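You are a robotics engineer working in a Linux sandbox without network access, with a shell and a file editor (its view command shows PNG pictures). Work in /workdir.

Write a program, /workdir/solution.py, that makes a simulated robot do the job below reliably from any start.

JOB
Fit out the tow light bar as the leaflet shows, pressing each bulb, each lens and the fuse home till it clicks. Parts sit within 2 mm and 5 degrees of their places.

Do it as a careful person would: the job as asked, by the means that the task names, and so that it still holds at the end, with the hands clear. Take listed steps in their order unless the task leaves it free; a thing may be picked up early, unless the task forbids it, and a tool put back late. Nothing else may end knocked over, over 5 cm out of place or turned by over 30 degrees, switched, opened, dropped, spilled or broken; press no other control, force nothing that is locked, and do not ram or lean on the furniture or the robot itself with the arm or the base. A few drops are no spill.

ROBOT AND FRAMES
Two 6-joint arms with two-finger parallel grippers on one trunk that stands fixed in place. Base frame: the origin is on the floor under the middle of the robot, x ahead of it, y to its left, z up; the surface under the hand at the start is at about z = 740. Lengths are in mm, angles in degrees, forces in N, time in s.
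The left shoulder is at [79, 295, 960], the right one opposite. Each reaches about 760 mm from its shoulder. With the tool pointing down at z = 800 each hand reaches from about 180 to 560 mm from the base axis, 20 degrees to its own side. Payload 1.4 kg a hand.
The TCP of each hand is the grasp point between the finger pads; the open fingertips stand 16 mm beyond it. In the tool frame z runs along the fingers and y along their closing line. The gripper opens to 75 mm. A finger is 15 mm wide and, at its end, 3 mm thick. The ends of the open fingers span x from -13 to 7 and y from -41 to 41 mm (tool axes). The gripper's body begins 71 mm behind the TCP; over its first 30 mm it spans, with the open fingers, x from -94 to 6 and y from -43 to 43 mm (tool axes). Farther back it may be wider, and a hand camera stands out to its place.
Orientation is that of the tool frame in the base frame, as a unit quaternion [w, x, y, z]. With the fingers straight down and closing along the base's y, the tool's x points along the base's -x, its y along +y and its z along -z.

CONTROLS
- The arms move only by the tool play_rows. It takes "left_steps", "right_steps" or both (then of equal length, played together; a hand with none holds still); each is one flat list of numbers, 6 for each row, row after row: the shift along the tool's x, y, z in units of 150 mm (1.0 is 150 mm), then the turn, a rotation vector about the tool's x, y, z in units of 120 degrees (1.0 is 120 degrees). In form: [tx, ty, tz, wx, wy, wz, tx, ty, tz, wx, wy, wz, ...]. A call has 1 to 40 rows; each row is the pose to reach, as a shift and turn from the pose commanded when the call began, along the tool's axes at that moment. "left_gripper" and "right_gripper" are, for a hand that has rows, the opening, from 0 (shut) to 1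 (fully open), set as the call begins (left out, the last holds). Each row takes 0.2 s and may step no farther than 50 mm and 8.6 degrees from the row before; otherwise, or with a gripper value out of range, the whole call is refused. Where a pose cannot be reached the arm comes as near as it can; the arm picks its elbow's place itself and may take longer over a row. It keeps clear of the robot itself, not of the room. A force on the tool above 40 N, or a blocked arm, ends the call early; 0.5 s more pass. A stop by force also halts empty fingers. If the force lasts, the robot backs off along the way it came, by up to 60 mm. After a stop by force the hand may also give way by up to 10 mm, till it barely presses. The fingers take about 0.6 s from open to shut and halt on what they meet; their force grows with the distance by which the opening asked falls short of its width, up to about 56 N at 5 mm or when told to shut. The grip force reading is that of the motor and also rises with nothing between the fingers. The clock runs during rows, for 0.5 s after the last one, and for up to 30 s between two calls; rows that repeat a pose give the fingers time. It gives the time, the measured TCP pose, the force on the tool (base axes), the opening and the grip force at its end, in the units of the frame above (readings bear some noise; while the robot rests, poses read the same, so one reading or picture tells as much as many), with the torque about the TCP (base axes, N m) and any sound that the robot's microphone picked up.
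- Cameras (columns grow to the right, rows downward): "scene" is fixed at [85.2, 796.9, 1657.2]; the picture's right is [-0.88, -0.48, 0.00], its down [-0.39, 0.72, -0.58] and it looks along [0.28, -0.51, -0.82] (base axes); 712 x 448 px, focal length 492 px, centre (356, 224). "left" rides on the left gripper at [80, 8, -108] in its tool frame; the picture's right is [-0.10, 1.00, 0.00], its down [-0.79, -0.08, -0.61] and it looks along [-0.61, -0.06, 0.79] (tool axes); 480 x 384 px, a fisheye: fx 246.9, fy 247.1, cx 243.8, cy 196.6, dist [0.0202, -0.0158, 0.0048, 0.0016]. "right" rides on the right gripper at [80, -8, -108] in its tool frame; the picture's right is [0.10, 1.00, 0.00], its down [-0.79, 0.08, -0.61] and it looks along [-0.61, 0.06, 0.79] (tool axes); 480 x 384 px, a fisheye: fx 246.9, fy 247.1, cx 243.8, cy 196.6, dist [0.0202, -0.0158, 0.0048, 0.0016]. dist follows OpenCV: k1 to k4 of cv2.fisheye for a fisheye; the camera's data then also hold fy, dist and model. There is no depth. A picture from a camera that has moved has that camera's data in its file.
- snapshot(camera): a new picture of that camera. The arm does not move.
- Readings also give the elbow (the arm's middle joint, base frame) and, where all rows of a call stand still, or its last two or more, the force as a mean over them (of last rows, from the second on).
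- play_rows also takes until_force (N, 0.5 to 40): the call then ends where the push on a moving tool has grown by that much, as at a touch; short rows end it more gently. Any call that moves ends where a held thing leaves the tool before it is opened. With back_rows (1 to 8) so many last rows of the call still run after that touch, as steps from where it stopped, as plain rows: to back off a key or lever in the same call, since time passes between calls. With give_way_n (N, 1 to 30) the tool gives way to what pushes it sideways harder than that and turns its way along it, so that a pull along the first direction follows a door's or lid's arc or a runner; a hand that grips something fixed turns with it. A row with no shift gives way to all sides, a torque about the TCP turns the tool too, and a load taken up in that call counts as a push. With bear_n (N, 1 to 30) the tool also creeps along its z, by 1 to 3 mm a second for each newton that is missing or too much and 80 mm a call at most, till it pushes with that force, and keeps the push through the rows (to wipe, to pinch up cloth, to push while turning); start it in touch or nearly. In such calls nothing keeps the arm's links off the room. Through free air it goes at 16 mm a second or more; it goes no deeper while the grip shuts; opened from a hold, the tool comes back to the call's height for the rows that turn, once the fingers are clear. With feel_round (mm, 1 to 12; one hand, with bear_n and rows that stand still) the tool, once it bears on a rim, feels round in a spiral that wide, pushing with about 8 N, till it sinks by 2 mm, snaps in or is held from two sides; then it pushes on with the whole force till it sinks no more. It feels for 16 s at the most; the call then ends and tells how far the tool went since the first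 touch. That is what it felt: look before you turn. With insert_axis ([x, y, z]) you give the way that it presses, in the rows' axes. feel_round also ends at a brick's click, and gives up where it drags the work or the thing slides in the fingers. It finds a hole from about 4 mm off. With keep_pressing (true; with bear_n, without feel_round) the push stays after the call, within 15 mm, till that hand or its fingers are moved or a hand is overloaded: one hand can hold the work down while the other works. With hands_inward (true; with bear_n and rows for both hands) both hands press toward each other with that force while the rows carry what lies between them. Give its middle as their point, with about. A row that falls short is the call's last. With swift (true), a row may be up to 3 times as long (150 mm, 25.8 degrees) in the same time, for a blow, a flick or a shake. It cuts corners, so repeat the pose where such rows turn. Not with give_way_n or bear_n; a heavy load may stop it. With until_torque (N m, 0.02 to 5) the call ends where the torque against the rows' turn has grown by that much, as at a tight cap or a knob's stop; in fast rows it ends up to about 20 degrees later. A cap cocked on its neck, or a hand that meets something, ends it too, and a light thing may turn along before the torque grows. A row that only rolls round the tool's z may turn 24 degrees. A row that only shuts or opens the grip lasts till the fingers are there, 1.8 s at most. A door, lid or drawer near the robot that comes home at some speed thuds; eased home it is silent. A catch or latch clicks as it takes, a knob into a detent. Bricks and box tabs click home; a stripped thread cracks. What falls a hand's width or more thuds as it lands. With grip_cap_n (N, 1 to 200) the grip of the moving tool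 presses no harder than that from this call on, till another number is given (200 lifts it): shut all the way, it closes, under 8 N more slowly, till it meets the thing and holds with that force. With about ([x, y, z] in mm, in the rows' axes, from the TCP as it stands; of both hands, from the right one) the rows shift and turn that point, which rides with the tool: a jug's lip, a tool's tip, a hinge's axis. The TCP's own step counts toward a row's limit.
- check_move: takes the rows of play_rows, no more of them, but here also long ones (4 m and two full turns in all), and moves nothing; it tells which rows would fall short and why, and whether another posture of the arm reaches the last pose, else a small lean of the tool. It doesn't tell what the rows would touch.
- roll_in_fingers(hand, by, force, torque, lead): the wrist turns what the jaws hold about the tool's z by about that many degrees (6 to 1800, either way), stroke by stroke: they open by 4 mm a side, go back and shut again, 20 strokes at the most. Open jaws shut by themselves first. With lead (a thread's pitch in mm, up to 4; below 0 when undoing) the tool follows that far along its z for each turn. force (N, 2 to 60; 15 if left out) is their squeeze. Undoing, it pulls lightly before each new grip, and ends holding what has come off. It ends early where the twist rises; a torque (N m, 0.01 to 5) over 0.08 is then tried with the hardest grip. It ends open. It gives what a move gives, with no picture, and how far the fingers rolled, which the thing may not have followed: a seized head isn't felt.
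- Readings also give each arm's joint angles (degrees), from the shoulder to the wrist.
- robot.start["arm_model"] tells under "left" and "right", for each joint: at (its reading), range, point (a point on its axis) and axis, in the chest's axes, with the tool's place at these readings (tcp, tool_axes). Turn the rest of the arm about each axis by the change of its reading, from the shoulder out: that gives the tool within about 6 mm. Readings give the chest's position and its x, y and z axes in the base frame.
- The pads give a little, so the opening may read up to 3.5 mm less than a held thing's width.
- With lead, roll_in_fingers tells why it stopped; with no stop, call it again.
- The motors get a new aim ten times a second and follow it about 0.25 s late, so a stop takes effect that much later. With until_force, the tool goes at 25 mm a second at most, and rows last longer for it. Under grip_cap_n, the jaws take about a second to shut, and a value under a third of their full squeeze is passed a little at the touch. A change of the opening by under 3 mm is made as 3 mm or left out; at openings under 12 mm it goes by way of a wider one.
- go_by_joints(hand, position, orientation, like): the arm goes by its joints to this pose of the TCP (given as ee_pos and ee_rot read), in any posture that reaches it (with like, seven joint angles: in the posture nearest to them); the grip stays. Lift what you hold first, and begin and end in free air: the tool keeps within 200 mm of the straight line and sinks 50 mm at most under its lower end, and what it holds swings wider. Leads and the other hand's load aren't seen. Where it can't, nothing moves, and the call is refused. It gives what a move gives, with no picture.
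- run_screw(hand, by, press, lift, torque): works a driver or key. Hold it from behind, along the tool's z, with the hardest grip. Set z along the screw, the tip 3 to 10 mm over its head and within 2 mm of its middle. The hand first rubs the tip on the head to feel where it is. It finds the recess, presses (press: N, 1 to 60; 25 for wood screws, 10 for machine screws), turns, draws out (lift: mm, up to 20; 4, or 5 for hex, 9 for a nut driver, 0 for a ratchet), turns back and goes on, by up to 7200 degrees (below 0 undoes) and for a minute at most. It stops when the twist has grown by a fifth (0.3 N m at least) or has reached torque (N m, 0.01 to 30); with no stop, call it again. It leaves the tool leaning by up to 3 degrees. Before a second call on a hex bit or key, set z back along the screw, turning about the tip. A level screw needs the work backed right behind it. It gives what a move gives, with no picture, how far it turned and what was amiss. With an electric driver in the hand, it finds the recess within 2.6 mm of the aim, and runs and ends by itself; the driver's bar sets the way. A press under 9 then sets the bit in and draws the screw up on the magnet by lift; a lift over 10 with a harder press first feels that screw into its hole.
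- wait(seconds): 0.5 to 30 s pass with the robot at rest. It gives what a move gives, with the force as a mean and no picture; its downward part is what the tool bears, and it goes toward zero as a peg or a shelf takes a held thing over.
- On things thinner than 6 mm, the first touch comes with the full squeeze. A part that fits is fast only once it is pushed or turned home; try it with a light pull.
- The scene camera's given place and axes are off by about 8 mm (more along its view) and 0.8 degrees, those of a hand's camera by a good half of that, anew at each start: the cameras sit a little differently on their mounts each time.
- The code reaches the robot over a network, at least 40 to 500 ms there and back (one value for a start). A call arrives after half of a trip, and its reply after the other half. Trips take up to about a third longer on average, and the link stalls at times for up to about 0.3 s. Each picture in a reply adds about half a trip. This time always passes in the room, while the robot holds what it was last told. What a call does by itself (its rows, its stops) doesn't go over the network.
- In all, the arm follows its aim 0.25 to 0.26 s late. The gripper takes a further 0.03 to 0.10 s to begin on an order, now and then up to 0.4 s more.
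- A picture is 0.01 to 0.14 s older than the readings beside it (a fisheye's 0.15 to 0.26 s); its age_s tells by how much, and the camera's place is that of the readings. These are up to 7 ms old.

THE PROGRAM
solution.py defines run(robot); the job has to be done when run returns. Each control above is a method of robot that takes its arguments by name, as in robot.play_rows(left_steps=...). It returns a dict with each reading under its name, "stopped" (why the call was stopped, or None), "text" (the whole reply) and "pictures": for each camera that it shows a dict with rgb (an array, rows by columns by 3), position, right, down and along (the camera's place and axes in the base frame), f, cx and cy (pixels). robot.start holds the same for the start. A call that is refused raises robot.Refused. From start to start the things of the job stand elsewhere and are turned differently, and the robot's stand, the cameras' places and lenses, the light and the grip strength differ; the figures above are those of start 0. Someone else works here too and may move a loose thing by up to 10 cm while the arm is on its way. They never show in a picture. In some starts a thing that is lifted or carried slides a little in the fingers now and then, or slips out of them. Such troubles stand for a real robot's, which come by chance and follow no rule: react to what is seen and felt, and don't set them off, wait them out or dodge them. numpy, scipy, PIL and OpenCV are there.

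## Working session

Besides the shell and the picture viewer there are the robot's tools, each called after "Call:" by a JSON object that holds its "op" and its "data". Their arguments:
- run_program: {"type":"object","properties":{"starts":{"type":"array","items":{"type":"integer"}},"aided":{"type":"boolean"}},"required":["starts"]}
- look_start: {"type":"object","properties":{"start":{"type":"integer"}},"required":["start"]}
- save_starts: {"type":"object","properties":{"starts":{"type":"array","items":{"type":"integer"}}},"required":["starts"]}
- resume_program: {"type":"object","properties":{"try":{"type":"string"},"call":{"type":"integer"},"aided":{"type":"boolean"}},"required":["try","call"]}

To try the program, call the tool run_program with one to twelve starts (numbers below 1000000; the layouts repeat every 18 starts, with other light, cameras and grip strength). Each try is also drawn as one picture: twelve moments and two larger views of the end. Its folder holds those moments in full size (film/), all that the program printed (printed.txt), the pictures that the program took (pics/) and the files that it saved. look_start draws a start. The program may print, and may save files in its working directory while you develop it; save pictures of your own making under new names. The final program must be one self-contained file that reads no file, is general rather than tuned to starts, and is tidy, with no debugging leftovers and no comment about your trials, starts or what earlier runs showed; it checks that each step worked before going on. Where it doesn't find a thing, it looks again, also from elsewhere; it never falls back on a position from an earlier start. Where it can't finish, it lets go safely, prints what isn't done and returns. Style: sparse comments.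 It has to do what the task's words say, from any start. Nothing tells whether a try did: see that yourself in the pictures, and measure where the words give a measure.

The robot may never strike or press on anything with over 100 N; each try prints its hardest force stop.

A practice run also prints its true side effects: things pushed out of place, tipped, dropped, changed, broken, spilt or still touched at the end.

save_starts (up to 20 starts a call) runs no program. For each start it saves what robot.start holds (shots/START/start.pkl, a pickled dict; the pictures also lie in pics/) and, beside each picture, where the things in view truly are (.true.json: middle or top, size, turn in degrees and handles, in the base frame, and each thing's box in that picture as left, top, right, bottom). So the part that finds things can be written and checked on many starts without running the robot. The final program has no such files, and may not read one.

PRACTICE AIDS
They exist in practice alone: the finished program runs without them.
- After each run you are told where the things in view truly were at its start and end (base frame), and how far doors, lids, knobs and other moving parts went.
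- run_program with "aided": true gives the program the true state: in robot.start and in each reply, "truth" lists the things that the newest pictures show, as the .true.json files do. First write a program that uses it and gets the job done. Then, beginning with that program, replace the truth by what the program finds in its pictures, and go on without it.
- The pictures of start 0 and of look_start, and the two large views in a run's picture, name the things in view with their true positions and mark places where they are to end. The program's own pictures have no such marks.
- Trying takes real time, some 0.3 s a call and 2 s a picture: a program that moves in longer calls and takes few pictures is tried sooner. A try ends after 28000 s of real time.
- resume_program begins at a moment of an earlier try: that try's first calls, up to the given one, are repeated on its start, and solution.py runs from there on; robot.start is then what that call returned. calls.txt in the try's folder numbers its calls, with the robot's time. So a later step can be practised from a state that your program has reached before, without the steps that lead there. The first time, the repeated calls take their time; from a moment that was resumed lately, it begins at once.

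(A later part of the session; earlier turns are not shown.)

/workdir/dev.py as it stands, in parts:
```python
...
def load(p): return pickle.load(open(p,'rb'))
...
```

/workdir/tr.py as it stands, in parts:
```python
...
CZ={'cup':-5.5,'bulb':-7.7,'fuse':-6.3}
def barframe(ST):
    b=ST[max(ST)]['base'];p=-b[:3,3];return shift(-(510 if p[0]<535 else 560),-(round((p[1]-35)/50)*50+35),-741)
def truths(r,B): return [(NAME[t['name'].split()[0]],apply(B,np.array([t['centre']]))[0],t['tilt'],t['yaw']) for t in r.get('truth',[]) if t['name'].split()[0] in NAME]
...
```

```bash
cd /workdir && cat src/g_scene.py src/i_survey.py; cat tr.py pr.py devtail.py build.py
```

```text
# --------------------------------------------------------------- the scene

TABLE_X, TABLE_Y = (-395.0, 330.0), (-640.0, 600.0)
TABLE = Solid(np.eye(4), TABLE_X, TABLE_Y, (-50, 0))
CELL = 2.0
RACK, LEAFLET = ((-20, 20), (-152.5, 152.5)), ((0, 40), (-216, 216))
RACK_TOP, LEAFLET_LEAN = 19.0, 30 * DEG


def robot_body(base):
    """The robot's mounting plate and shoulders."""
    return [Solid(base, (-200, 165), (-445, 445), (845, 905))] + [
        Solid(base @ shift(60, y), *rod(75, 900, 1020)) for y in (-297, 297)]


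def table_grid(step, z):
    return np.stack(np.broadcast_arrays(np.arange(*TABLE_X, step)[:, None], np.arange(*TABLE_Y, step), z), -1)


def sharpness(eyes, points):
    """How well a place is seen: 1 from 250 mm straight above."""
    distance = norm(eyes - points, axis=-1)
    return ((eyes - points)[..., 2] / distance).clip(0) ** 2 * 250 / distance.clip(150)


def room(tools, balls, solids):
    """How near the balls come to any solid, for each pose of the tool."""
    points = apply(tools, balls[..., :3])
    radii = np.broadcast_to(balls[..., 3], points.shape[:-1])
    gaps = np.full(len(points), 60.0)
    for solid in solids:
        near = solid.distance(tools[:, :3, 3] - 100 * tools[:, :3, 2]) < 200
        gaps[near] = np.minimum(gaps[near], (solid.distance(points[near]) - radii[near]).min(axis=-1))
    return gaps


def plan_view(view, z):
    """The table from above as log colours over that of the wood, and where that is known."""
    pixels = view.pixels(table_grid(CELL, z))
    tone, known = np.log(view.colours(pixels).clip(0) + 12), view.is_free(pixels)
    wood = np.log(np.median(view.rgb[view.free > 0], axis=0) + 12) if view.free.any() else 0
    return tone - wood, known


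def peaks(score, least, apart):
    top = cv2.dilate(score, np.ones((2 * int(apart / CELL) + 1,) * 2))
    _, _, _, middles = cv2.connectedComponentsWithStats(((score == top) & (score > least)).astype(np.uint8))
    return middles[1:, ::-1].round().astype(int)


def ring_contrast(plan, known, radius):
    grey, total = (plan @ COOL).astype(np.float32), 0
    for way in circle(1 / CELL, 24)[:, :2]:
        inner, outer = (tuple(-np.round(way * r).astype(int)) for r in (radius - 1, radius + 3))
        step = (np.roll(grey, inner, (0, 1)) - np.roll(grey, outer, (0, 1))).clip(-0.1, 0.2)
        total = total + step * np.roll(known, outer, (0, 1)) / (24 * 0.2)
    return total


def fit_part(kind, views, pose, reaches, freedom=12.0):
    sigma = [freedom, freedom, 1.0, 0.01, 0.01, 0.4 if kind.lying else 0.001]
    return Fit(views, pose, kind.outline, sigma, reaches, 6.0)


def spot_parts(view):
    """Guesses at the parts that a view of the bare table shows."""
    level = 15.0
    plan, known = plan_view(view, level)
    grid = table_grid(CELL, level)
    known &= sharpness(view.pose[:3, 3], grid) > 0.12
    for kind in KINDS:
        if kind.tint is None:
            spots = peaks(ring_contrast(plan, known, kind.width / 2), 0.35, 16)
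        else:
            patches = cv2.morphologyEx(np.uint8(plan @ kind.tint > 0.65), cv2.MORPH_CLOSE, np.ones((3, 3))) * known
            radii = CELL * cv2.distanceTransform(patches, cv2.DIST_L2, 5)
            spots = [spot for spot in peaks(radii, kind.blob[0], 12) if radii[tuple(spot)] < kind.blob[1]]
        for spot in spots:
            x, y, _ = view.on_level(view.pixels(grid[tuple(spot)]), kind.rest + 3)
            yaws = np.arange(0, 360, 45) * DEG if kind.lying else [0]
            fit = max((fit_part(kind, [view], kind.resting(x, y, yaw), (7, 4, 2.5, 2)) for yaw in yaws),
                      key=lambda fit: fit.hits)
            if fit.share > 0.25:
                yield Part(kind, fit.pose)


def match_board(evidence, extents, margin, yaws):
    """Where a rectangle fits best on a plan of evidence for it."""
    span = np.arange(-250, 251, CELL)
    cells = np.stack(np.broadcast_arrays(span[:, None], span, 0), -1)
    best = (-np.inf, None)
    for yaw in yaws:
        inside = Solid(spin(yaw), *extents, (-99, 99)).distance(cells)
        behind = (cells @ spin(yaw)[:3, 0] > extents[0][1]) & (margin > 20)
        kernel = (inside < 0) - 1.0 * ((inside >= 0) & (inside < margin) & ~behind)
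        score = cv2.filter2D(evidence, -1, kernel, borderType=cv2.BORDER_CONSTANT)
        at = np.unravel_index(np.argmax(score), score.shape)
        best = max(best, (score[at] / np.sum(inside < 0), shift(*table_grid(CELL, 0)[at]) @ spin(yaw)), key=lambda b: b[0])
    return best[1] if best[0] > 0.35 else None


class Scene:
    def __init__(self, robot_base):
        self.robot_base = robot_base
        self.rack = self.leaflet = None
        self.loose, self.fitted = [], []

    def furniture(self):
        here = np.eye(4)
        solids = [Solid(here, BAR_X, BAR_Y, (0, BAR_TOP), 6),
                  Solid(shift(*HOLDER[:2]), (-7.5, 7.5), (-17.5, 17.5), (0, HOLDER[2]))] + robot_body(self.robot_base)
        solids += [Solid(shift(y=y), (-66, 55), (-15, 15), (0, 13)) for y in (190, -230)]
        for socket in SOCKETS:
            solids += [Solid(shift(*socket), *rod(31, 0, RING_Z + 3)), Solid(shift(*socket), *rod(9.6, 0, SOCKET_TOP))]
        if self.rack is not None:
            solids.append(Solid(self.rack, *RACK, (0, RACK_TOP)))
        if self.leaflet is not None:
            solids.append(Solid(self.leaflet @ frame(rot([0, LEAFLET_LEAN, 0])), (-4, 180), (-220, 220), (-4, 305)))
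        return solids

    def obstacles(self, but=None):
        unknown = [Solid(np.eye(4), (80, 400), (-450, 450), (0, 270))] if self.leaflet is None else []
        return self.furniture() + unknown + self.parts(but)

    def parts(self, but=None):
        return [solid for part in self.loose + self.fitted if part is not but for solid in part.solids()]

    def bare(self, view):
        """The view with only those pixels left that would show the bare table."""
        rows, columns = np.indices(view.free.shape)[:, ::2, ::2]
        ground = view.on_level(np.stack([columns, rows], -1) + 0.5, 0)
        keep = TABLE.distance(ground) < 0.1
        for solid in self.furniture() + [solid for part in self.fitted for solid in part.solids()]:
            keep[keep] = ~solid.hides(view.pose[:3, 3], ground[keep], 1.5)
        view = copy.copy(view)
        view.free = view.free & keep.repeat(2, axis=0).repeat(2, axis=1)
        return view

    def place_furniture(self, views):
        self.rack = self.leaflet = None
        tan = pale = weight = 0
        for view in map(self.bare, views):
            (high, known), (low, _) = plan_view(view, RACK_TOP), plan_view(view, 0)
            trust = known * sharpness(view.pose[:3, 3], table_grid(CELL, 0)) ** 2
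            tan = tan + trust * ((high[..., 0] > 0.3) & (np.abs(high[..., 2] - high[..., 0]) < 0.3))
            pale = pale + trust * (low[..., 2] > 0.65)
            weight = weight + trust
        behind = table_grid(CELL, 0)[..., 0] > BAR_X[1]
        self.rack = match_board(tan / (weight + 1e-3), RACK, 8, np.arange(-30, 30.1, 1) * DEG)
        self.leaflet = match_board(pale / (weight + 1e-3) * behind, LEAFLET, 25, np.arange(-30, 30.1, 1.5) * DEG)

    def shown(self, view, part):
        """The share of a part's outline that stands out against the bare table."""
        edges = apply(part.pose, part.kind.outline(view, part.pose)[:, :3])
        shown = view.is_free(view.pixels(edges))
        for other in self.loose:
            if other.belief > 1 and 30 < norm(other.place - part.place) < 150:
                for solid in other.solids():
                    shown &= ~solid.hides(view.pose[:3, 3], edges)
        return shown.mean()

    def update(self, views):
        """Adds what the views show, and weighs each loose part by how well its outline fits."""
        views = [self.bare(view) for view in views]
        for guess in itertools.chain(*map(spot_parts, views)):
            if not any(part.is_like(guess) for part in self.loose):
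                self.loose.append(guess)
        for part in self.loose:
            belief, best = min(part.belief, 1.5), 0.1
            for view in views:
                sharp = min(sharpness(view.pose[:3, 3], part.place), 0.8)
                shown = self.shown(view, part) if sharp > 0.1 else 0
                if shown > 0.3:
                    fit = fit_part(part.kind, [view], part.pose, (5, 3, 2, 2), 4.0)
                    match = fit.share / shown
                    belief += 6 * (match - 0.38) * shown * min(sharp / 0.3, 1)
                    if match > 0.4 and fit.share * sharp > best:
                        best, part.pose = fit.share * sharp, fit.pose
            part.belief = belief
        parts, self.loose = self.loose, []
        for part in sorted(parts, key=lambda part: -part.belief):
            if part.belief > 0.3 and not any(part.overlaps(other) for other in self.loose):
                self.loose.append(part)


def route(arm, scene, goal, opening):
    """Joint waypoints to the goal, drawing the arm in and up as far as is needed."""
    solids, balls = scene.obstacles() + [TABLE], arm.balls(opening)
    for share in (0, 0.2, 0.4, 0.7, 1):
        stops = [arm.q] + [q + share * (tucked(q[0]) - q) for q in (arm.q, goal)] + [goal]
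        path = np.vstack([np.linspace(a, b, n) for a, b, n in zip(stops, stops[1:], (10, 50, 10))])
        gaps = np.minimum(room(arm.model.tool(path), balls, solids), room(arm.aim_at(path), balls, robot_body(np.eye(4))))
        if gaps.min() >= min(25, gaps[0] - 4, gaps[-1] - 4):
            break
    return stops[1:] if share else [goal]


class Lookouts:
    """Safe postures to take pictures from."""

    def __init__(self, arm, scene, random):
        low, high = (-70, 200, -110, -100, -35), (95, 640, 110, 100, 40)
        swivel, reach, height, turn, tilt = random.uniform(low, high, (4000, 5)).T
        swivel = arm.outward * swivel * DEG
        places = np.c_[reach * np.cos(swivel), reach * np.sin(swivel), height]
        q = joints_for(frame(tool_axes(swivel + turn * DEG, tilt * DEG), places))
        q = q[(joint_room(q) > 8 * DEG) & (np.abs(q[:, 4]) < 30 * DEG)]
        tools = arm.model.tool(q)
        safe = room(tools, arm.balls(FULL_OPENING), scene.obstacles()) > 45
        self.q = q[safe & (tools[:, 1, 3] > TABLE_Y[0]) & (tools[:, 1, 3] < TABLE_Y[1])]
        self.cameras = arm.model.tool(self.q) @ arm.model.mount()
        self.solids = scene.furniture() + [solid for part in scene.fitted for solid in part.solids()]
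        self.lens = View(arm.robot.start["pictures"][arm.side], arm.model.mount())
        cover_hand(self.lens, np.eye(4), FULL_OPENING)
        self.lens.free = cv2.erode(self.lens.free, np.ones((41, 41)), borderValue=0)

    def sight(self, points, cameras, solids=()):
        """How well each camera shows each point."""
        eyes = cameras[:, None, :3, 3]
        shown = self.lens.is_free(self.lens.pixels(apply(inv(cameras), points), self.lens.pose))
        for solid in solids:
            near = solid.distance(points) < 130
            shown[:, near] &= ~solid.hides(eyes, points[near])
        return shown * sharpness(eyes, points)

    def for_bar(self, known):
        """A posture that shows much of the bar and differs from the known ones."""
        worth = self.sight(BAR_CREASES[::7, :3], self.cameras).clip(0, 1.2).sum(axis=1)
        novelty = np.min([norm((self.q - q) * (2, 1.5, 1, 1, 1.5, 0.6), axis=1) for q in known], axis=0)
        return self.q[np.argmax(np.minimum(worth, (0.55 if len(known) > 1 else 0.9) * worth.max()) * novelty)]

    def covering(self, points, views, most):
        """Postures that, with the views at hand, show each point about twice."""
        need = np.full(len(points), 1.2)
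        for view in views:
            need -= self.sight(points, view.pose[None], self.solids)[0].clip(0, 0.6)
        gains, chosen = self.sight(points, self.cameras, self.solids).clip(0, 0.6), []
        for _ in range(most):
            worth = np.minimum(gains, need.clip(0)).sum(axis=1)
            best = np.argmax(worth)
            if worth[best] < 0.015 * len(points):
                break
            chosen.append(self.q[best])
            need = need - gains[best]
            gains[norm(self.cameras[:, :3, 3] - self.cameras[best, :3, 3], axis=1) < 80] = 0
        return sorted(chosen, key=lambda q: q[0])
"""python tr.py RUN a b: per-call trace with the truth of the held/nearest part"""
from dev import *
np.set_printoptions(precision=1)
NAME={'reflector':'cup','push-in':'bulb','amber':'amber lens','red':'red lens','white':'white lens','green':'fuse'}
CZ={'cup':-5.5,'bulb':-7.7,'fuse':-6.3}
def barframe(ST):
    b=ST[max(ST)]['base'];p=-b[:3,3];return shift(-(510 if p[0]<535 else 560),-(round((p[1]-35)/50)*50+35),-741)
def truths(r,B): return [(NAME[t['name'].split()[0]],apply(B,np.array([t['centre']]))[0],t['tilt'],t['yaw']) for t in r.get('truth',[]) if t['name'].split()[0] in NAME]
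def f(v): return '['+' '.join(f'{x:.1f}' for x in v)+']'
if __name__=='__main__':
  run=sys.argv[1];S,L=load(f'runs/{run}/calls.pkl');ST=load(f'runs/{run}/states.pkl');B=barframe(ST)
  notes={}
  for l in open(f'runs/{run}/log.txt'):
    if l.strip(): notes.setdefault(int(l.split()[0]),[]).append(l.split(None,1)[1].strip())
  for a,b in zip(sys.argv[2::2],sys.argv[3::2]):
   for k in range(int(a)-1,int(b)):
    n,kw,r=L[k];extra=' | '.join(x[:60] for x in notes.get(k+1,[]) if x.split()[0] not in('step','touch'))
    if n!='play_rows': print(k+1,n,extra);continue
    side='left' if 'left_steps' in kw else 'right';s=ST.get(k+1,ST[k])[side];ld=s['load'] or ST[k][side]['load'];T=truths(r,B)
    c=(s['pose']@ld[1]@[0,0,CZ.get(ld[0],12.5),1])[:3] if ld else s['pose'][:3,3]
    T=[t for t in T if not ld or t[0]==ld[0]];t=min(T,key=lambda t:norm(t[1]-c)) if T else None
    o=np.array([0,0,0]) if abs(c[0])>25 else np.array([0,-245 if c[1]<-215 else round(c[1]/85)*85,0])
    tilt=f(untwist(s['pose']@ld[1])[3:5]/DEG) if ld and (s['pose']@ld[1])[2,2]>.7 else ''
    print(k+1,side[0],f(c-o),tilt,'true',*((t[0][:3] if not ld else '',f(t[1]-o).replace('.0',''),t[2]) if t else ()),'F',f(r[side+'_ft_force']),'w',r[side+'_grip_width'],'SNAP'*('heard' in r['text']),(r['stopped'] or '')[15:50],extra[:40] if not extra.startswith('press') else '')
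    if k+1==int(b): print()
import sys,glob,re
for r in sorted(glob.glob(f'runs/{sys.argv[1]}_*')):
    out=[];cur=None
    for l in open(r+'/log.txt'):
        w=l.split()
        if len(w)<2: continue
        if w[1]=='MOVE':
            m=re.search(r'\] (left|right) \S+ (.*) (\S+)$',l);cur=[m.group(2).replace(' lens','').replace(' ','')+m.group(1)[0].upper()+m.group(3)[:2],None,'']
            if '[' not in cur[0] and 'cup' not in cur[0]: out.append(cur)
        if w[1]=='press': 
            v=re.findall(r'-?\d+\.?\d*',l);cur[1]=f'{float(v[1]):.0f}/{float(v[7]):.0f}z{float(v[4]):.0f}'+('*' if v[8]!='0' else '')
        if w[1]=='TROUBLE' and cur and 'recovery' not in l: cur[2]+=' BLK' if 'blocked' in l else ' NOCLICK' if 'click' in l else ' T'
    print(r[9:],'; '.join(f'{a} {b}{c}' for a,b,c in out if b))


import pickle, traceback
np.set_printoptions(linewidth=200, suppress=True, precision=1)
class Logged:
    def __init__(s, robot):
        s.robot, s.start, s.Refused, s.log = robot, robot.start, robot.Refused, []
    def __getattr__(s, name):
        def call(**kw):
            if JOBS:
                job = JOBS[0]
                STATES[len(s.log)] = dict(loose=[(p.kind.name, p.pose.copy()) for p in job.scene.loose], base=job.scene.robot_base, rack=job.scene.rack, leaflet=job.scene.leaflet,
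                    **{a.side: dict(pose=a.pose, aim=a.aim.copy(), q=a.q, fix=a.fix.copy(), mount=a.model.mount(), base=a.model.base, values=a.model.values.copy(), guess=a.model.guess.copy(), load=a.load and (a.load.kind.name, a.load.pose.copy())) for a in job.arms})
            try:
                r = getattr(s.robot, name)(**kw)
            except s.Refused as e:
                s.log.append((name, kw, {'refused': str(e)}))
                raise
            s.log.append((name, kw, r))
            return r
        return call
def fmt(w):
    if isinstance(w, (float, np.floating)): return f'{w:.2f}'
    if isinstance(w, (np.ndarray, list)): return '[' + ' '.join(f'{x:.1f}' for x in np.ravel(w)) + ']'
    return str(w)
LINES = []
def note(*words):
    LINES.append(f'{len(ROBOT.log)} ' + ' '.join(map(fmt, words)))
JOBS, STATES = [], {}
_init = Job.__init__
def init(self, robot):
    _init(self, robot); JOBS.append(self)
Job.__init__ = init
_run = run
NOTES = {}
def run(robot):
    global ROBOT
    robot = ROBOT = Logged(robot)
    try:
        _run(robot)
    except Exception:
        print(traceback.format_exc()[-1500:])
    finally:
        pickle.dump((robot.start, robot.log), open('calls.pkl', 'wb'))
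        open('log.txt', 'w').write('\n'.join(LINES) + '\n')
        pickle.dump(NOTES, open('notes.pkl', 'wb'))
        pickle.dump(STATES, open('states.pkl', 'wb'))
"""python build.py [tail.py]: concatenates src (+ an experiment tail) + dev logging; 'final' leaves logging out."""
import glob,sys
a=sys.argv[1:]
files=sorted(glob.glob('/workdir/src/[a-z]_*.py'))
s=''.join(open(f).read() for f in files)
if a!=['final']:
    for t in a: s+='\n\n'+open(t).read()
    s+=open('/workdir/devtail.py').read()
open('/workdir/solution.py','w').write(s)
compile(s,'solution.py','exec');print(len(s.splitlines()),'lines')
```

```bash
cd /workdir && python pr.py 018; cat src/b_view.py
```

```text
start0 bulb1L60 18/18z32*; bulb4L56 21/21z27*; bulb3L56 18/20z32*; bulb2L56 18/18z34* T; bulb5L60 15/17z35*; white3L12 18/18z36*; red4L12 33/32z26 NOCLICK; red4L12 33/33z28 NOCLICK; red4L12 21/21z35*; red2L44 15/15z34*; amber5L12 18/17z35*; amber1R32 18/18z32*; fuseR60 24/29z22 BLK; fuseR56 21/25z25 BLK; fuseR56 21/24z25 BLK; fuseR56 24/30z24 BLK; fuseR56 21/24z25 BLK; fuseR56 21/25z24 BLK; fuseR56 24/29z23 BLK; fuseR56 21/24z25 BLK; fuseR56 24/29z24 BLK; fuseR56 21/25z24 BLK; fuseR56 21/25z24 BLK; fuseR56 24/29z23 BLK; fuseR56 21/27z24 BLK
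start1 bulb1L56 15/17z35*; bulb4L64 15/15z36*; bulb5L76 15/15z36*; bulb2L56 21/20z28*; bulb3L56 15/14z35*; white3L32 21/18z31*; red2L0. 18/18z37*; red4L4. 18/17z34*; amber1L28 18/16z32*; amber5L52 18/18z30*; fuseL72 24/24z21 BLK; fuseL64 21/30z22 BLK; fuseL60 24/34z21 BLK; fuseL60 12/18z30* T T T T T T T T T
start11 bulb3R48 15/14z38*; bulb5R56 15/15z37*; bulb1R56 15/17z39*; bulb4L72 18/18z35*; bulb2L64 18/19z30*; white3R8. 15/14z38*; red2R8. 18/17z36*; red4R48 27/33z29 BLK; red4R12 33/38z29 NOCLICK
start12 bulb3L56 18/18z34*; bulb1L52 15/15z35*; bulb5R60 18/20z36 BLK; bulb5R60 18/18z36 BLK
start13 
start14 bulb3R56 18/19z32*; bulb5L56 18/19z34*; bulb4L76 12/16z38 BLK; bulb4L72 15/17z34 BLK
start15 bulb2L56 21/23z29*; bulb4L52 18/19z33*; bulb1L60 15/16z34*; bulb3L56 18/20z34*; bulb5R56 18/20z33*; white3R36 15/15z35*; red2R8. 15/14z38*; red4L16 33/33z26 NOCLICK; red4L16 18/18z33*; amber5L8. 18/16z36*; amber1R8. 33/32z30 NOCLICK; amber1R8. 30/29z33*; fuseR72 21/22z25 BLK; fuseR68 21/29z24 BLK; fuseR68 21/28z25 BLK; fuseR68 21/26z25 BLK; fuseR68 21/29z25 BLK; fuseR68 21/28z24 BLK; fuseR68 21/28z24 BLK; fuseR68 12/13z31*
start16 bulb1R56 15/15z37*; bulb2R68 6/2z42 BLK; bulb4L60 18/19z30 BLK; bulb4L56 18/18z28* T; bulb5L56 27/34z3 T; bulb5R76 18/17z33*; bulb3L64 9/13z35* T; bulb2R56 15/16z36* T T T T
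start2 bulb2R56 15/15z38*; bulb5R52 18/18z31*; bulb3L68 21/20z26*; bulb4R52 21/21z28*; bulb1R52 15/16z37*; white3R24 33/35z24 NOCLICK; white3L16 18/18z36*; red4L20 33/34z27 NOCLICK; red4L8. 18/18z37*; red2R24 18/18z36*; amber5L4. 18/18z36*; amber1R8. 21/21z36*
start3 bulb5R56 18/19z31*; bulb3R56 18/18z32*; bulb1L56 18/18z32*; bulb2L52 18/20z32*; bulb4R48 15/15z36*; white3R40 30/33z22 BLK; white3L24 15/15z35*; red4L12 18/17z36* T T T T T T T T T T T T


# ------------------------------------------------------------------ vision

GREY = np.array([0.4, 0.45, 0.15])
COOL = np.array([0.0, 0.3, 0.7])


class View:
    """A fisheye picture and the pose that it was taken from."""

    def __init__(self, picture, pose):
        self.rgb = cv2.GaussianBlur(picture["rgb"].astype(np.float32), (0, 0), 0.6)
        self.focal = np.array([picture["f"], picture["fy"]])
        self.centre = np.array([picture["cx"], picture["cy"]])
        self.dist = np.r_[np.asarray(picture["dist"])[::-1], 1.0]
        self.pose = pose
        rows, columns = np.indices(self.rgb.shape[:2])
        self.free = (np.hypot(columns - self.centre[0], rows - self.centre[1]) < 262).astype(np.uint8)

    def pixels(self, points, pose=np.eye(4)):
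        """Where points, given in the frame of a pose, show in the picture."""
        T = inv(self.pose) @ pose
        local = points @ T[:3, :3].T + T[:3, 3]
        off = norm(local[..., :2], axis=-1) + 1e-9
        angle = np.arctan2(off, local[..., 2])
        scale = angle * np.polyval(self.dist, angle ** 2) / off
        return local[..., :2] * scale[..., None] * self.focal + self.centre

    def rays(self, pixels):
        flat = (pixels - self.centre) / self.focal
        bent = norm(flat, axis=-1, keepdims=True) + 1e-9
        angle = bent
        for _ in range(4):
            angle = bent / np.polyval(self.dist, angle ** 2)
        return np.concatenate([flat / bent * np.sin(angle), np.cos(angle)], -1) @ self.pose[:3, :3].T

    def on_level(self, pixels, z):
        rays, eye = self.rays(pixels), self.pose[:3, 3]
        return eye + rays * (z - eye[2]) / np.minimum(rays[..., 2:], -1e-3)

    def eye(self, pose):
        return (inv(pose) @ self.pose[:, 3])[:3]

    def colours(self, pixels):
        return sample(self.rgb, pixels, cv2.INTER_CUBIC)

    def is_free(self, pixels):
        return sample(self.free, pixels, cv2.INTER_NEAREST) > 0

    def cover(self, points, pose, margin):
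        """Marks the convex outline of something in the foreground as hiding what is behind."""
        hull = cv2.convexHull(self.pixels(points, pose).round().astype(np.int32))
        cv2.fillConvexPoly(self.free, hull, 0)
        cv2.polylines(self.free, [hull], True, 0, 2 * margin + 1)


def sample(image, pixels, method):
    grid = pixels.reshape(-1, pixels.shape[-2] if pixels.ndim > 2 else 1, 2).astype(np.float32)
    if not grid.size:
        return np.zeros(pixels.shape[:-1] + image.shape[2:])
    return cv2.remap(image, grid, None, method).reshape(pixels.shape[:-1] + image.shape[2:])


# An edge sample is a row: its point, the direction across it, and the mix of
# red, green and blue that rises in that direction.

def creases(points, tangents, mix, radius=0.0, face=(0, 0, 0)):
    extra = np.r_[mix, radius, face]
    return np.c_[points, tangents, np.tile(extra, (len(points), 1))]


def straight(a, b, n, mix, **more):
    a, b = np.array(a, float), np.array(b, float)
    points = a + (b - a) * (np.arange(n)[:, None] + 0.5) / n
    return creases(points, np.tile(unit(b - a), (n, 1)), mix, **more)


def round_crease(centre, radius, n, mix, sense=1, bead=0.0):
    ring = circle(1.0, n)
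    return creases(centre + radius * ring, sense * np.cross(UP, ring), mix, bead)


def seen_from(eye, table):
    """Edge samples of creases and round beads."""
    points, face = table[:, :3], table[:, 10:13]
    across = unit(np.cross(points - eye, table[:, 3:6]))
    facing = dot(unit(eye - points), face) >= 0.1 * norm(face, axis=1)
    return np.c_[points + across * table[:, 9:10], across, table[:, 6:9]][facing]


def silhouette(eye, points, mix, spacing=2.0):
    """Edge samples round the outline of a convex body."""
    ahead = unit(points.mean(axis=0) - eye)
    across = np.linalg.svd(ahead[None])[2][1:]
    flat = (points - eye) @ across.T / ((points - eye) @ ahead)[:, None]
    hull = points[cv2.convexHull(1000 * flat.astype(np.float32), returnPoints=False).ravel()]
    steps = np.roll(hull, -1, axis=0) - hull
    lengths = norm(np.cross(steps, ahead), axis=1)
    ends = np.cumsum(lengths)
    at = np.arange(spacing / 2, ends[-1], spacing)
    side = np.searchsorted(ends, at)
    found = hull[side] + steps[side] * (1 - (ends[side] - at) / lengths[side])[:, None]
    out = unit(np.cross(found - eye, steps[side]))
    out *= np.sign(dot(out, found - points.mean(axis=0)))[:, None]
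    return np.c_[found, out, np.tile(mix, (len(found), 1))]


def find_edges(view, pose, edges, reach, least):
    """Offsets in pixels to the real edges, their slopes by the pose, and which were found."""
    points, across = edges[:, :3], edges[:, 3:6]
    size = norm(points - view.eye(pose), axis=1, keepdims=True) / view.focal[0]
    steps = np.arange(-reach - 1, reach + 1.01, 0.5)
    lines = view.pixels(points[:, None] + (across * size)[:, None] * steps[:, None], pose)
    profile = dot(view.colours(lines), edges[:, None, 6:9])
    rise, steps = profile[:, 2:] - profile[:, :-2], steps[1:-1]
    best = np.argmax((rise * (1 - 0.3 * np.abs(steps) / reach))[:, 1:-1], axis=1) + 1
    each = np.arange(len(edges))
    before, peak, after = rise[each, best - 1], rise[each, best], rise[each, best + 1]
    offset = steps[best] + 0.25 * (after - before) / np.maximum(2 * peak - before - after, 1e-3)
    found = (peak > least) & (peak >= np.maximum(before, after)) & view.is_free(lines[each, best + 1])
    return np.where(found, offset, 0), np.c_[across, np.cross(points, across)] / size, found


class Fit:
    """Moves a pose till its outline lies on the edges in the views; sigma is its freedom along the outer axes."""

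    def __init__(self, views, pose, outline, sigma, reaches, least=8.0):
        start, axes = pose, np.kron(np.eye(2), pose[:3, :3])
        prior = axes.T @ np.diag(1 / np.square(sigma)) @ axes
        for reach in reaches:
            parts = [find_edges(view, pose, outline(view, pose), reach, least) for view in views]
            offset, slope, found = (np.concatenate(part) for part in zip(*parts))
            offset, slope = offset[found], slope[found]
            drift, step = untwist(inv(start) @ pose), np.zeros(6)
            for scale in np.geomspace(reach / 2, 0.25 + reach / 12, 5):
                weight = 1 / (1 + ((offset - slope @ step) / scale) ** 2) / (0.5 + reach / 4) ** 2
                self.information = slope.T @ (slope * weight[:, None])
                step = np.linalg.solve(self.information + prior, slope.T @ (weight * offset) - prior @ drift)
            pose = pose @ twist(step)
        self.pose = pose
        self.hits = int(np.sum(np.abs(offset - slope @ step) < 0.7))
        self.share = self.hits / max(len(found), 1)
        self.spread = np.sqrt(np.diag(axes @ inv(self.information + prior) @ axes.T))


def match(view, pose, edges, sigma, random):
    """The likeliest pose near a given one by edges of any colour, and how strong they are there.

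    Sigma is the usual error along the outer axes; far more is believed if the picture is clear about it.
    """
    edges = edges[view.is_free(view.pixels(edges[:, :3], pose))]
    pixel = edges[:, 3:6] * norm(edges[:, :3] - view.eye(pose), axis=1, keepdims=True) / view.focal[0]
    origin, results = shift(*pose[:3, 3]), [(-np.inf, pose, 0.0)]
    for wide in (1, 4) if len(edges) > 10 else ():
        mean, spread = np.zeros(6), np.diag(np.square(sigma * np.array([wide, 1, wide, 1, wide, 1])))
        for span in (1.2, 0.8, 0.6, 0.6, 0.6):
            trials = random.multivariate_normal(mean, spread, 800)
            poses = origin @ twist(trials) @ inv(origin) @ pose
            outer, inner = (view.colours(view.pixels(apply(poses, edges[:, :3] + way * pixel))) for way in (span, -span))
            contrast = norm(outer - inner, axis=-1) / span
            strength = np.mean(contrast / (contrast + 30), axis=-1)
            score = 100 * strength - 3 * np.log1p(np.sum((trials / sigma) ** 2, axis=1) / 4)
            best = np.argsort(-score)[:30]
            mean, spread = trials[best].mean(axis=0), 2 * np.cov(trials[best].T)
        results.append((score[best[0]], origin @ twist(mean) @ inv(origin) @ pose, strength[best[0]]))
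    return max(results, key=lambda result: result[0])[1:]
```

```bash
cd /workdir && grep -n "TROUBLE" runs/018_start0/log.txt | head -20; ls runs/018_start0
```

```text
251:427 TROUBLE bulb 4 does not go in
254:439 TROUBLE in recovery: left arm: held back
356:634 TROUBLE no bulb to be had
436:777 TROUBLE red lens 4 does not click
461:823 TROUBLE red lens 4 does not click
584:1019 TROUBLE right arm: stopped in row 7 (right hand): the arm was blocked (hand on something outside); the commanded pose is now the measured one
585:1022 TROUBLE in recovery: right arm: held back
615:1076 TROUBLE right arm: stopped in row 7 (right hand): the arm was blocked (hand on something outside); the commanded pose is now the measured one
616:1079 TROUBLE in recovery: right arm: held back
638:1121 TROUBLE right arm: stopped in row 7 (right hand): the arm was blocked (hand on something outside); the commanded pose is now the measured one
639:1124 TROUBLE in recovery: right arm: held back
664:1168 TROUBLE right arm: stopped in row 7 (right hand): the arm was blocked (hand on something outside); the commanded pose is now the measured one
665:1171 TROUBLE in recovery: right arm: held back
688:1216 TROUBLE right arm: stopped in row 7 (right hand): the arm was blocked (hand on something outside); the commanded pose is now the measured one
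689:1219 TROUBLE in recovery: right arm: held back
720:1272 TROUBLE right arm: stopped in row 7 (right hand): the arm was blocked (hand on something outside); the commanded pose is now the measured one
721:1275 TROUBLE in recovery: right arm: held back
747:1324 TROUBLE right arm: stopped in row 7 (right hand): the arm was blocked (hand on something outside); the commanded pose is now the measured one
748:1327 TROUBLE in recovery: right arm: held back
772:1371 TROUBLE right arm: stopped in row 7 (right hand): the arm was blocked (hand on something outside); the commanded pose is now the measured one
calls.pkl
calls.txt
film
film.png
log.txt
notes.pkl
pics
printed.txt
solution.py
states.pkl
```

```bash
cd /workdir && python tr.py 018_start0 755 779 805 825 850 872 2>&1 | cut -c1-170
```

```text
755 l [-244.9 441.6 101.0] [0.2 -0.2] true  [-246 441 100] 0 F [0.0 -0.1 -1.0] w 49.9   
756 l [1.2 0.2 139.2] [-0.2 -0.1] true  [0 0 140] 0 F [-0.6 -0.4 -0.2] w 49.9   
757 snapshot bar 142 0.54 [0.3 0.2 0.1] | held 0.72 [0.1 0.1 -0.8] [0.1 0.6 -0.0]
758 l [-1.7 0.1 120.4] [-0.4 1.0] true  [-3 1 120] 1 F [0.9 1.1 -0.7] w 49.9   
759 l [0.3 -0.1 125.9] [0.1 0.1] true  [0 1 126] 1 F [-3.4 -0.3 -0.6] w 49.9   
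760 l [1.5 0.3 94.6] [0.4 -0.8] true  [1 0 95] 1 F [0.2 -0.3 -0.3] w 49.9   
761 l [-0.2 -0.6 88.9] [0.0 0.3] true  [-1 1 89] 1 F [-2.8 0.6 -0.7] w 49.9   
762 l [-0.5 0.2 83.8] [-0.3 -0.1] true  [-1 0 84] 1 F [0.1 0.1 0.5] w 49.9   
763 l [-0.4 -0.1 83.5] [-0.1 -0.5] true  [-1 0 84] 2 F [0.3 0.6 2.6] w 49.9   
764 l [0.4 0.5 77.3] [0.1 0.2] true  [0 1 78] 1 F [0.0 0.7 -0.3] w 49.9   
765 l [1.0 -0.1 71.7] [0.2 -0.2] true  [0 0 72] 1 F [-0.5 -0.7 1.1] w 49.9   
766 l [0.1 1.4 67.6] [-0.2 0.3] true  [-1 0 69] 1 F [1.4 0.3 7.2] w 49.9   
767 l [-0.3 0.5 66.7] [-0.2 0.3] true  [-1 0 69] 1 F [0.4 0.1 9.5] w 49.9   
768 l [-0.5 0.6 65.9] [-0.3 0.4] true  [-1 0 69] 1 F [-0.8 -0.2 11.5] w 49.9   
769 l [-0.4 0.2 65.1] [-0.3 0.4] true  [-1 0 69] 0 F [-0.2 -0.1 14.3] w 49.9   
770 l [-0.7 0.7 64.5] [-0.2 0.3] true  [-1 0 69] 1 F [0.2 0.7 18.7] w 49.9   
771 l [-0.9 0.6 63.6] [-0.2 0.4] true  [-1 0 68] 1 F [-0.1 -0.4 20.9] w 49.9   
772 l [-2.1 1.1 62.2] [-0.2 0.5] true  [-1 0 68] 1 F [-0.2 -1.4 24.3] w 49.9   
773 l [-2.8 1.6 61.1] [-0.3 1.1] true  [-1 0 68] 1 F [0.6 0.0 26.6] w 49.9   
774 l [-4.4 0.6 56.1] [-0.6 1.7] true  [-1 0 68] 1 F [-1.1 0.0 28.7] w 49.9   
775 l [-4.8 1.5 55.0] [-0.5 1.6] true  [-1 0 68] 1 F [-0.9 0.2 31.8] w 49.9   
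776 l [-0.2 0.5 67.7] [-0.1 -0.3] true  [-1 0 69] 1 F [0.2 0.2 6.6] w 49.9   
777 l [1.2 0.2 68.7] [-0.3 0.1] true  [0 0 69] 0 F [0.0 0.6 0.3] w 49.9   TROUBLE red lens 4 does not click
778 l [0.9 -0.9 69.2] [-0.2 0.3] true  [0 0 70] 0 F [-2.8 0.0 -0.4] w 49.9   
779 l [1.3 0.4 122.8] [-0.4 0.6] true  [1 0 123] 0 F [-0.9 0.3 -1.0] w 49.9   

805 l [1.0 -1.1 94.9] [0.1 -0.6] true  [0 -1 95] 1 F [0.3 -1.1 0.0] w 50.1   
806 l [-0.7 -0.7 89.6] [0.2 -0.4] true  [-1 -1 90] 1 F [-0.1 0.4 0.1] w 50.1   
807 l [-0.0 0.1 88.7] [0.3 -0.1] true  [0 0 89] 1 F [-0.1 0.7 -0.7] w 50.1   
808 l [-0.2 -0.3 85.0] [0.0 0.2] true  [-1 0 85] 0 F [1.3 -0.2 -0.8] w 50.1   
809 l [0.5 -0.5 82.9] [0.1 0.1] true  [0 0 83] 1 F [0.1 0.2 0.2] w 50.1   
810 l [-0.5 -0.1 78.4] [0.1 0.1] true  [-1 0 78] 1 F [-0.5 0.6 0.2] w 50.1   
811 l [-0.1 0.6 69.3] [0.0 -0.3] true  [0 0 70] 1 F [-1.4 0.4 0.9] w 50.1   
812 l [-0.4 -0.4 68.1] [-0.2 0.3] true  [0 0 70] 0 F [-0.1 0.6 6.2] w 50.1   
813 l [-0.5 0.5 67.6] [-0.3 0.2] true  [0 0 70] 0 F [0.3 -0.5 8.5] w 50.1   
814 l [-0.7 0.3 67.1] [-0.2 0.3] true  [0 0 70] 0 F [-1.3 -0.6 11.2] w 50.1   
815 l [-1.0 0.9 66.4] [-0.3 0.4] true  [0 0 70] 0 F [0.7 -1.1 15.4] w 50.1   
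816 l [-1.2 0.3 65.6] [-0.3 0.3] true  [0 0 70] 0 F [0.6 -0.6 17.6] w 50.1   
817 l [-1.2 0.7 65.0] [-0.3 0.3] true  [-1 0 70] 0 F [-0.3 0.0 20.4] w 50.1   
818 l [-1.5 -0.0 64.1] [-0.2 0.5] true  [-1 0 70] 0 F [-0.5 0.8 24.0] w 50.1   
819 l [-3.2 0.4 62.3] [-0.5 0.8] true  [-1 0 70] 0 F [0.4 0.3 26.1] w 50.1   
820 l [-4.9 0.8 57.4] [-0.6 1.3] true  [-1 0 70] 1 F [0.0 -0.5 28.7] w 50.1   
821 l [-5.1 0.9 56.4] [-0.6 1.3] true  [-1 0 70] 1 F [-1.0 0.5 33.2] w 50.1   
822 l [-0.7 0.2 68.6] [-0.0 -0.4] true  [-1 0 70] 1 F [0.0 0.0 3.8] w 50.1   
823 l [0.3 0.4 69.4] [-0.1 -0.0] true  [0 0 70] 0 F [-1.8 0.1 0.0] w 50.1   TROUBLE red lens 4 does not click
824 l [0.5 0.2 69.5] [-0.2 0.1] true  [0 0 70] 0 F [-1.1 -0.2 -0.4] w 50.1   
825 l [0.3 1.1 123.0] [-0.4 0.5] true  [0 0 123] 0 F [-0.5 -0.2 -0.6] w 50.1   

850 l [0.9 -0.1 84.9] [-0.0 -0.3] true  [1 0 85] 0 F [1.5 0.2 1.3] w 49.9   
851 l [0.7 -0.3 84.8] [0.2 -0.7] true  [0 0 85] 1 F [0.8 0.0 2.5] w 49.9   
852 l [0.7 -0.6 84.8] [0.1 -0.4] true  [1 0 85] 0 F [-1.1 -0.5 2.7] w 49.9   
853 l [1.1 0.1 84.2] [-0.0 -0.1] true  [1 0 84] 0 F [0.3 0.2 3.7] w 49.9   
854 l [1.7 0.0 83.0] [0.1 -0.3] true  [2 0 84] 2 F [0.8 -0.2 6.0] w 49.9   
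855 l [-0.9 -0.3 91.2] [-0.3 0.6] true  [-1 0 90] 3 F [2.1 0.4 -0.3] w 49.9   
856 snapshot held 0.73 [0.3 0.0 -0.4] [-0.1 0.3 -0.0]
857 l [-1.3 -0.1 88.9] [-0.0 0.1] true  [-1 0 88] 2 F [0.3 -0.1 -0.1] w 49.9   
858 l [-0.1 0.3 89.9] [-0.0 -0.1] true  [0 0 89] 2 F [0.1 -0.1 -0.3] w 49.9   
859 l [-0.2 0.1 89.2] [0.0 -0.2] true  [0 0 88] 2 F [0.3 0.3 0.0] w 49.9   
860 l [-1.3 -0.3 86.7] [0.3 0.0] true  [-1 0 85] 2 F [2.0 0.0 0.5] w 49.9   
861 l [0.3 -0.3 86.0] [-0.0 -0.2] true  [1 -1 85] 2 F [-0.9 -0.1 -0.2] w 49.9   
862 l [1.1 0.1 84.5] [0.0 -0.6] true  [2 0 84] 2 F [0.8 0.4 2.4] w 49.9   
863 l [1.1 -0.2 84.6] [0.1 -0.5] true  [2 0 84] 2 F [1.6 0.1 2.3] w 49.9   
864 l [1.1 0.2 84.1] [-0.0 -0.4] true  [2 0 84] 2 F [0.1 -0.2 3.7] w 49.9   
865 l [0.9 -0.6 83.6] [0.2 -0.5] true  [2 0 84] 2 F [-0.6 0.0 4.0] w 49.9   
866 l [0.9 -0.4 83.4] [0.1 -0.4] true  [2 0 84] 2 F [-1.1 0.5 4.4] w 49.9   
867 l [-0.5 0.2 96.1] [-0.2 0.2] true  [0 0 95] 3 F [0.3 0.1 -0.3] w 49.9   
868 snapshot held 0.74 [0.0 0.0 -0.1] [-0.1 0.0 0.0]
869 l [-1.7 0.4 90.6] [0.1 -0.3] true  [-1 0 89] 2 F [0.6 -0.5 0.3] w 49.9   
870 l [0.3 -1.1 93.3] [0.1 -0.2] true  [1 0 93] 2 F [-3.4 -0.1 0.9] w 49.9   
871 l [-1.2 0.3 88.3] [0.0 -0.1] true  [-1 0 88] 2 F [0.9 0.7 0.4] w 49.9   
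872 l [-0.8 -0.0 86.1] [0.1 -0.2] true  [0 0 86] 2 F [-0.1 1.0 -1.2] w 49.9   
```

```bash
cd /workdir && cat > an19.py <<'E'
from tr import *
import glob
kindsel=sys.argv[2]
for run in sorted(glob.glob(f'runs/{sys.argv[1]}_*')):
    S,L=load(f'{run}/calls.pkl');ST=load(f'{run}/states.pkl');B=barframe(ST)
    cur=[];last=None
    for k,(n,kw,r) in enumerate(L):
        if n!='play_rows' or 'text' not in r: continue
        side='left' if 'left_steps' in kw else 'right';s=ST.get(k+1,ST[k])[side];ld=s['load'] or ST[k][side]['load']
        ok=False
        if ld and kindsel in ld[0]:
            c=(s['pose']@ld[1]@[0,0,CZ.get(ld[0],12.5),1])[:3]
            T=[t for t in truths(r,B) if t[0]==ld[0]];t=min(T,key=lambda t:norm(t[1]-c)) if T else None
            if t and abs(t[1][0])<10 and t[1][2]<float(sys.argv[3]):
                ok=True
                cur.append((k+1,t[1][2],r[side+'_ft_force'][2],'heard' in r['text'],t[3],t[2],t[1][0],t[1][1]-(-245 if t[1][1]<-215 else round(t[1][1]/85)*85)))
        if not ok and cur:
            if len(cur)>3: print(run[9:],cur[0][0],'OK ' if any(c[3] for c in cur) else 'NO ',f'yaw {cur[1][4]} tilt {cur[1][5]}',' '.join(f"{c[1]:.0f}/{c[2]:.0f}{'*'*c[3]}" for c in cur[:11]))
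            cur=[]
E
python an19.py 018 lens 80
```

```text
start0 735 OK  yaw 129.0 tilt 1 75/-0 69/2 69/7 69/10 69/13 69/14 68/18* 68/0 68/-0
start0 764 NO  yaw -30.0 tilt 1 78/-0 72/1 69/7 69/10 69/12 69/14 69/19 68/21 68/24 68/27 68/29
start0 810 NO  yaw -30.0 tilt 1 78/0 70/1 70/6 70/8 70/11 70/15 70/18 70/20 70/24 70/26 70/29
start0 885 OK  yaw -30.0 tilt 2 79/0 73/-0 69/1 69/6 69/9 68/10 68/15 68/18 68/21* 68/0 68/-0
start0 917 OK  yaw -105.0 tilt 2 78/-1 70/-0 69/5 69/10 68/11 68/15* 69/1* 69/-0 69/-0
start0 947 OK  yaw -85.0 tilt 0 77/-0 69/-1 69/5 69/10 69/13 69/16 68/17* 68/-0 68/-0
start0 979 OK  yaw -45.0 tilt 1 78/0 70/-0 69/6 69/9 68/14 68/16 68/18* 68/2 68/-1 68/0
start1 462 OK  yaw 113.0 tilt 0 77/0 71/0 69/3 69/9 69/11 69/15 69/18 68/18* 68/-4 68/-2 68/-0
start1 495 OK  yaw -63.0 tilt 3 74/-0 70/2 69/6 68/11 68/13 68/15 68/18* 68/-1 68/-0
start1 527 OK  yaw 72.0 tilt 3 79/-0 72/-0 69/3 69/9 68/12 68/15 68/17* 68/-1 68/-0
start1 560 OK  yaw -14.0 tilt 1 77/-1 71/-1 69/3 69/7 69/9 68/13 68/16* 68/-2 68/1
start1 592 OK  yaw -63.0 tilt 1 76/-0 71/0 69/3 69/8 68/11 68/15 68/18* 68/-2 68/-2 68/-1
start11 437 OK  yaw 170.0 tilt 0 78/-0 75/0 69/1 69/6 69/8 69/13 68/14* 68/-1 68/0
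start11 467 OK  yaw -135.0 tilt 1 75/0 72/-1 69/4 69/10 69/13 69/14 68/17* 68/-2 68/0
start11 495 NO  yaw -47.0 tilt 1 76/1 72/1 70/4 70/8 70/13 70/16 70/20 70/22 70/28 70/33 72/0
start11 546 NO  yaw -31.0 tilt 0 79/-0 69/3 69/10 69/11 69/16 69/19 69/22 69/25 69/30 69/31 69/35
start15 523 OK  yaw -71.0 tilt 2 77/0 71/0 69/4 69/8 68/11 68/15* 68/-3 68/-2 68/0
start15 552 OK  yaw -150.0 tilt 1 78/-1 69/2 69/4 69/7 68/12 68/14* 68/0 68/-1
start15 584 NO  yaw -1.0 tilt 0 77/0 70/2 70/6 70/9 70/12 70/15 70/18 70/20 70/23 70/27 70/29
start15 635 OK  yaw -1.0 tilt 1 77/-0 71/-1 69/6 69/7 69/13 68/15 68/18* 68/-0 68/1
start15 668 OK  yaw 63.0 tilt 1 77/-0 70/0 69/5 69/8 69/12 68/14 68/16* 68/-1 68/0
start15 698 NO  yaw -127.0 tilt 0 76/-0 70/0 69/4 69/9 69/11 69/14 68/18 68/21 68/24 68/27 68/30
start15 758 OK  yaw -128.0 tilt 1 75/-1 71/0 69/2 69/7 68/11 68/15 68/17 68/20 68/23 68/26 68/29*
start2 728 NO  yaw -67.0 tilt 6 78/1 71/2 70/5 69/8 68/12 68/16 68/18 68/22 68/24 68/27 68/30
start2 790 OK  yaw -41.0 tilt 1 79/-0 75/-1 69/2 69/6 69/11 69/12 68/15 68/18* 68/0 68/-1
start2 822 NO  yaw 166.0 tilt 0 77/0 69/-1 69/5 69/7 69/12 69/15 68/18 68/20 68/24 68/26 68/31
start2 876 OK  yaw 166.0 tilt 0 75/-0 69/-1 69/6 69/10 69/10 69/15 68/18* 68/-1 68/0
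start2 906 OK  yaw -29.0 tilt 1 79/-1 77/0 69/-1 69/6 69/8 69/11 69/16 68/18* 69/1* 69/-0
start2 953 OK  yaw 39.0 tilt 0 79/-0 76/-0 69/3 69/6 69/7 69/12 69/14 68/18* 68/0 68/-0
start2 984 OK  yaw -150.0 tilt 1 79/-1 69/1 69/6 69/9 69/10 69/16 68/17 68/21* 70/0* 69/0
start3 521 NO  yaw -156.0 tilt 1 79/2 73/0 70/0 70/6 70/7 70/12 70/18 70/18 70/21 70/24 70/27
start3 590 OK  yaw -173.0 tilt 2 76/0 69/1 69/5 69/7 69/12 68/15* 68/-3 68/1
start3 647 OK  yaw 0.0 tilt 0 78/-1 69/0 69/3 69/9 69/10 69/14 68/17* 68/-1 68/1
```

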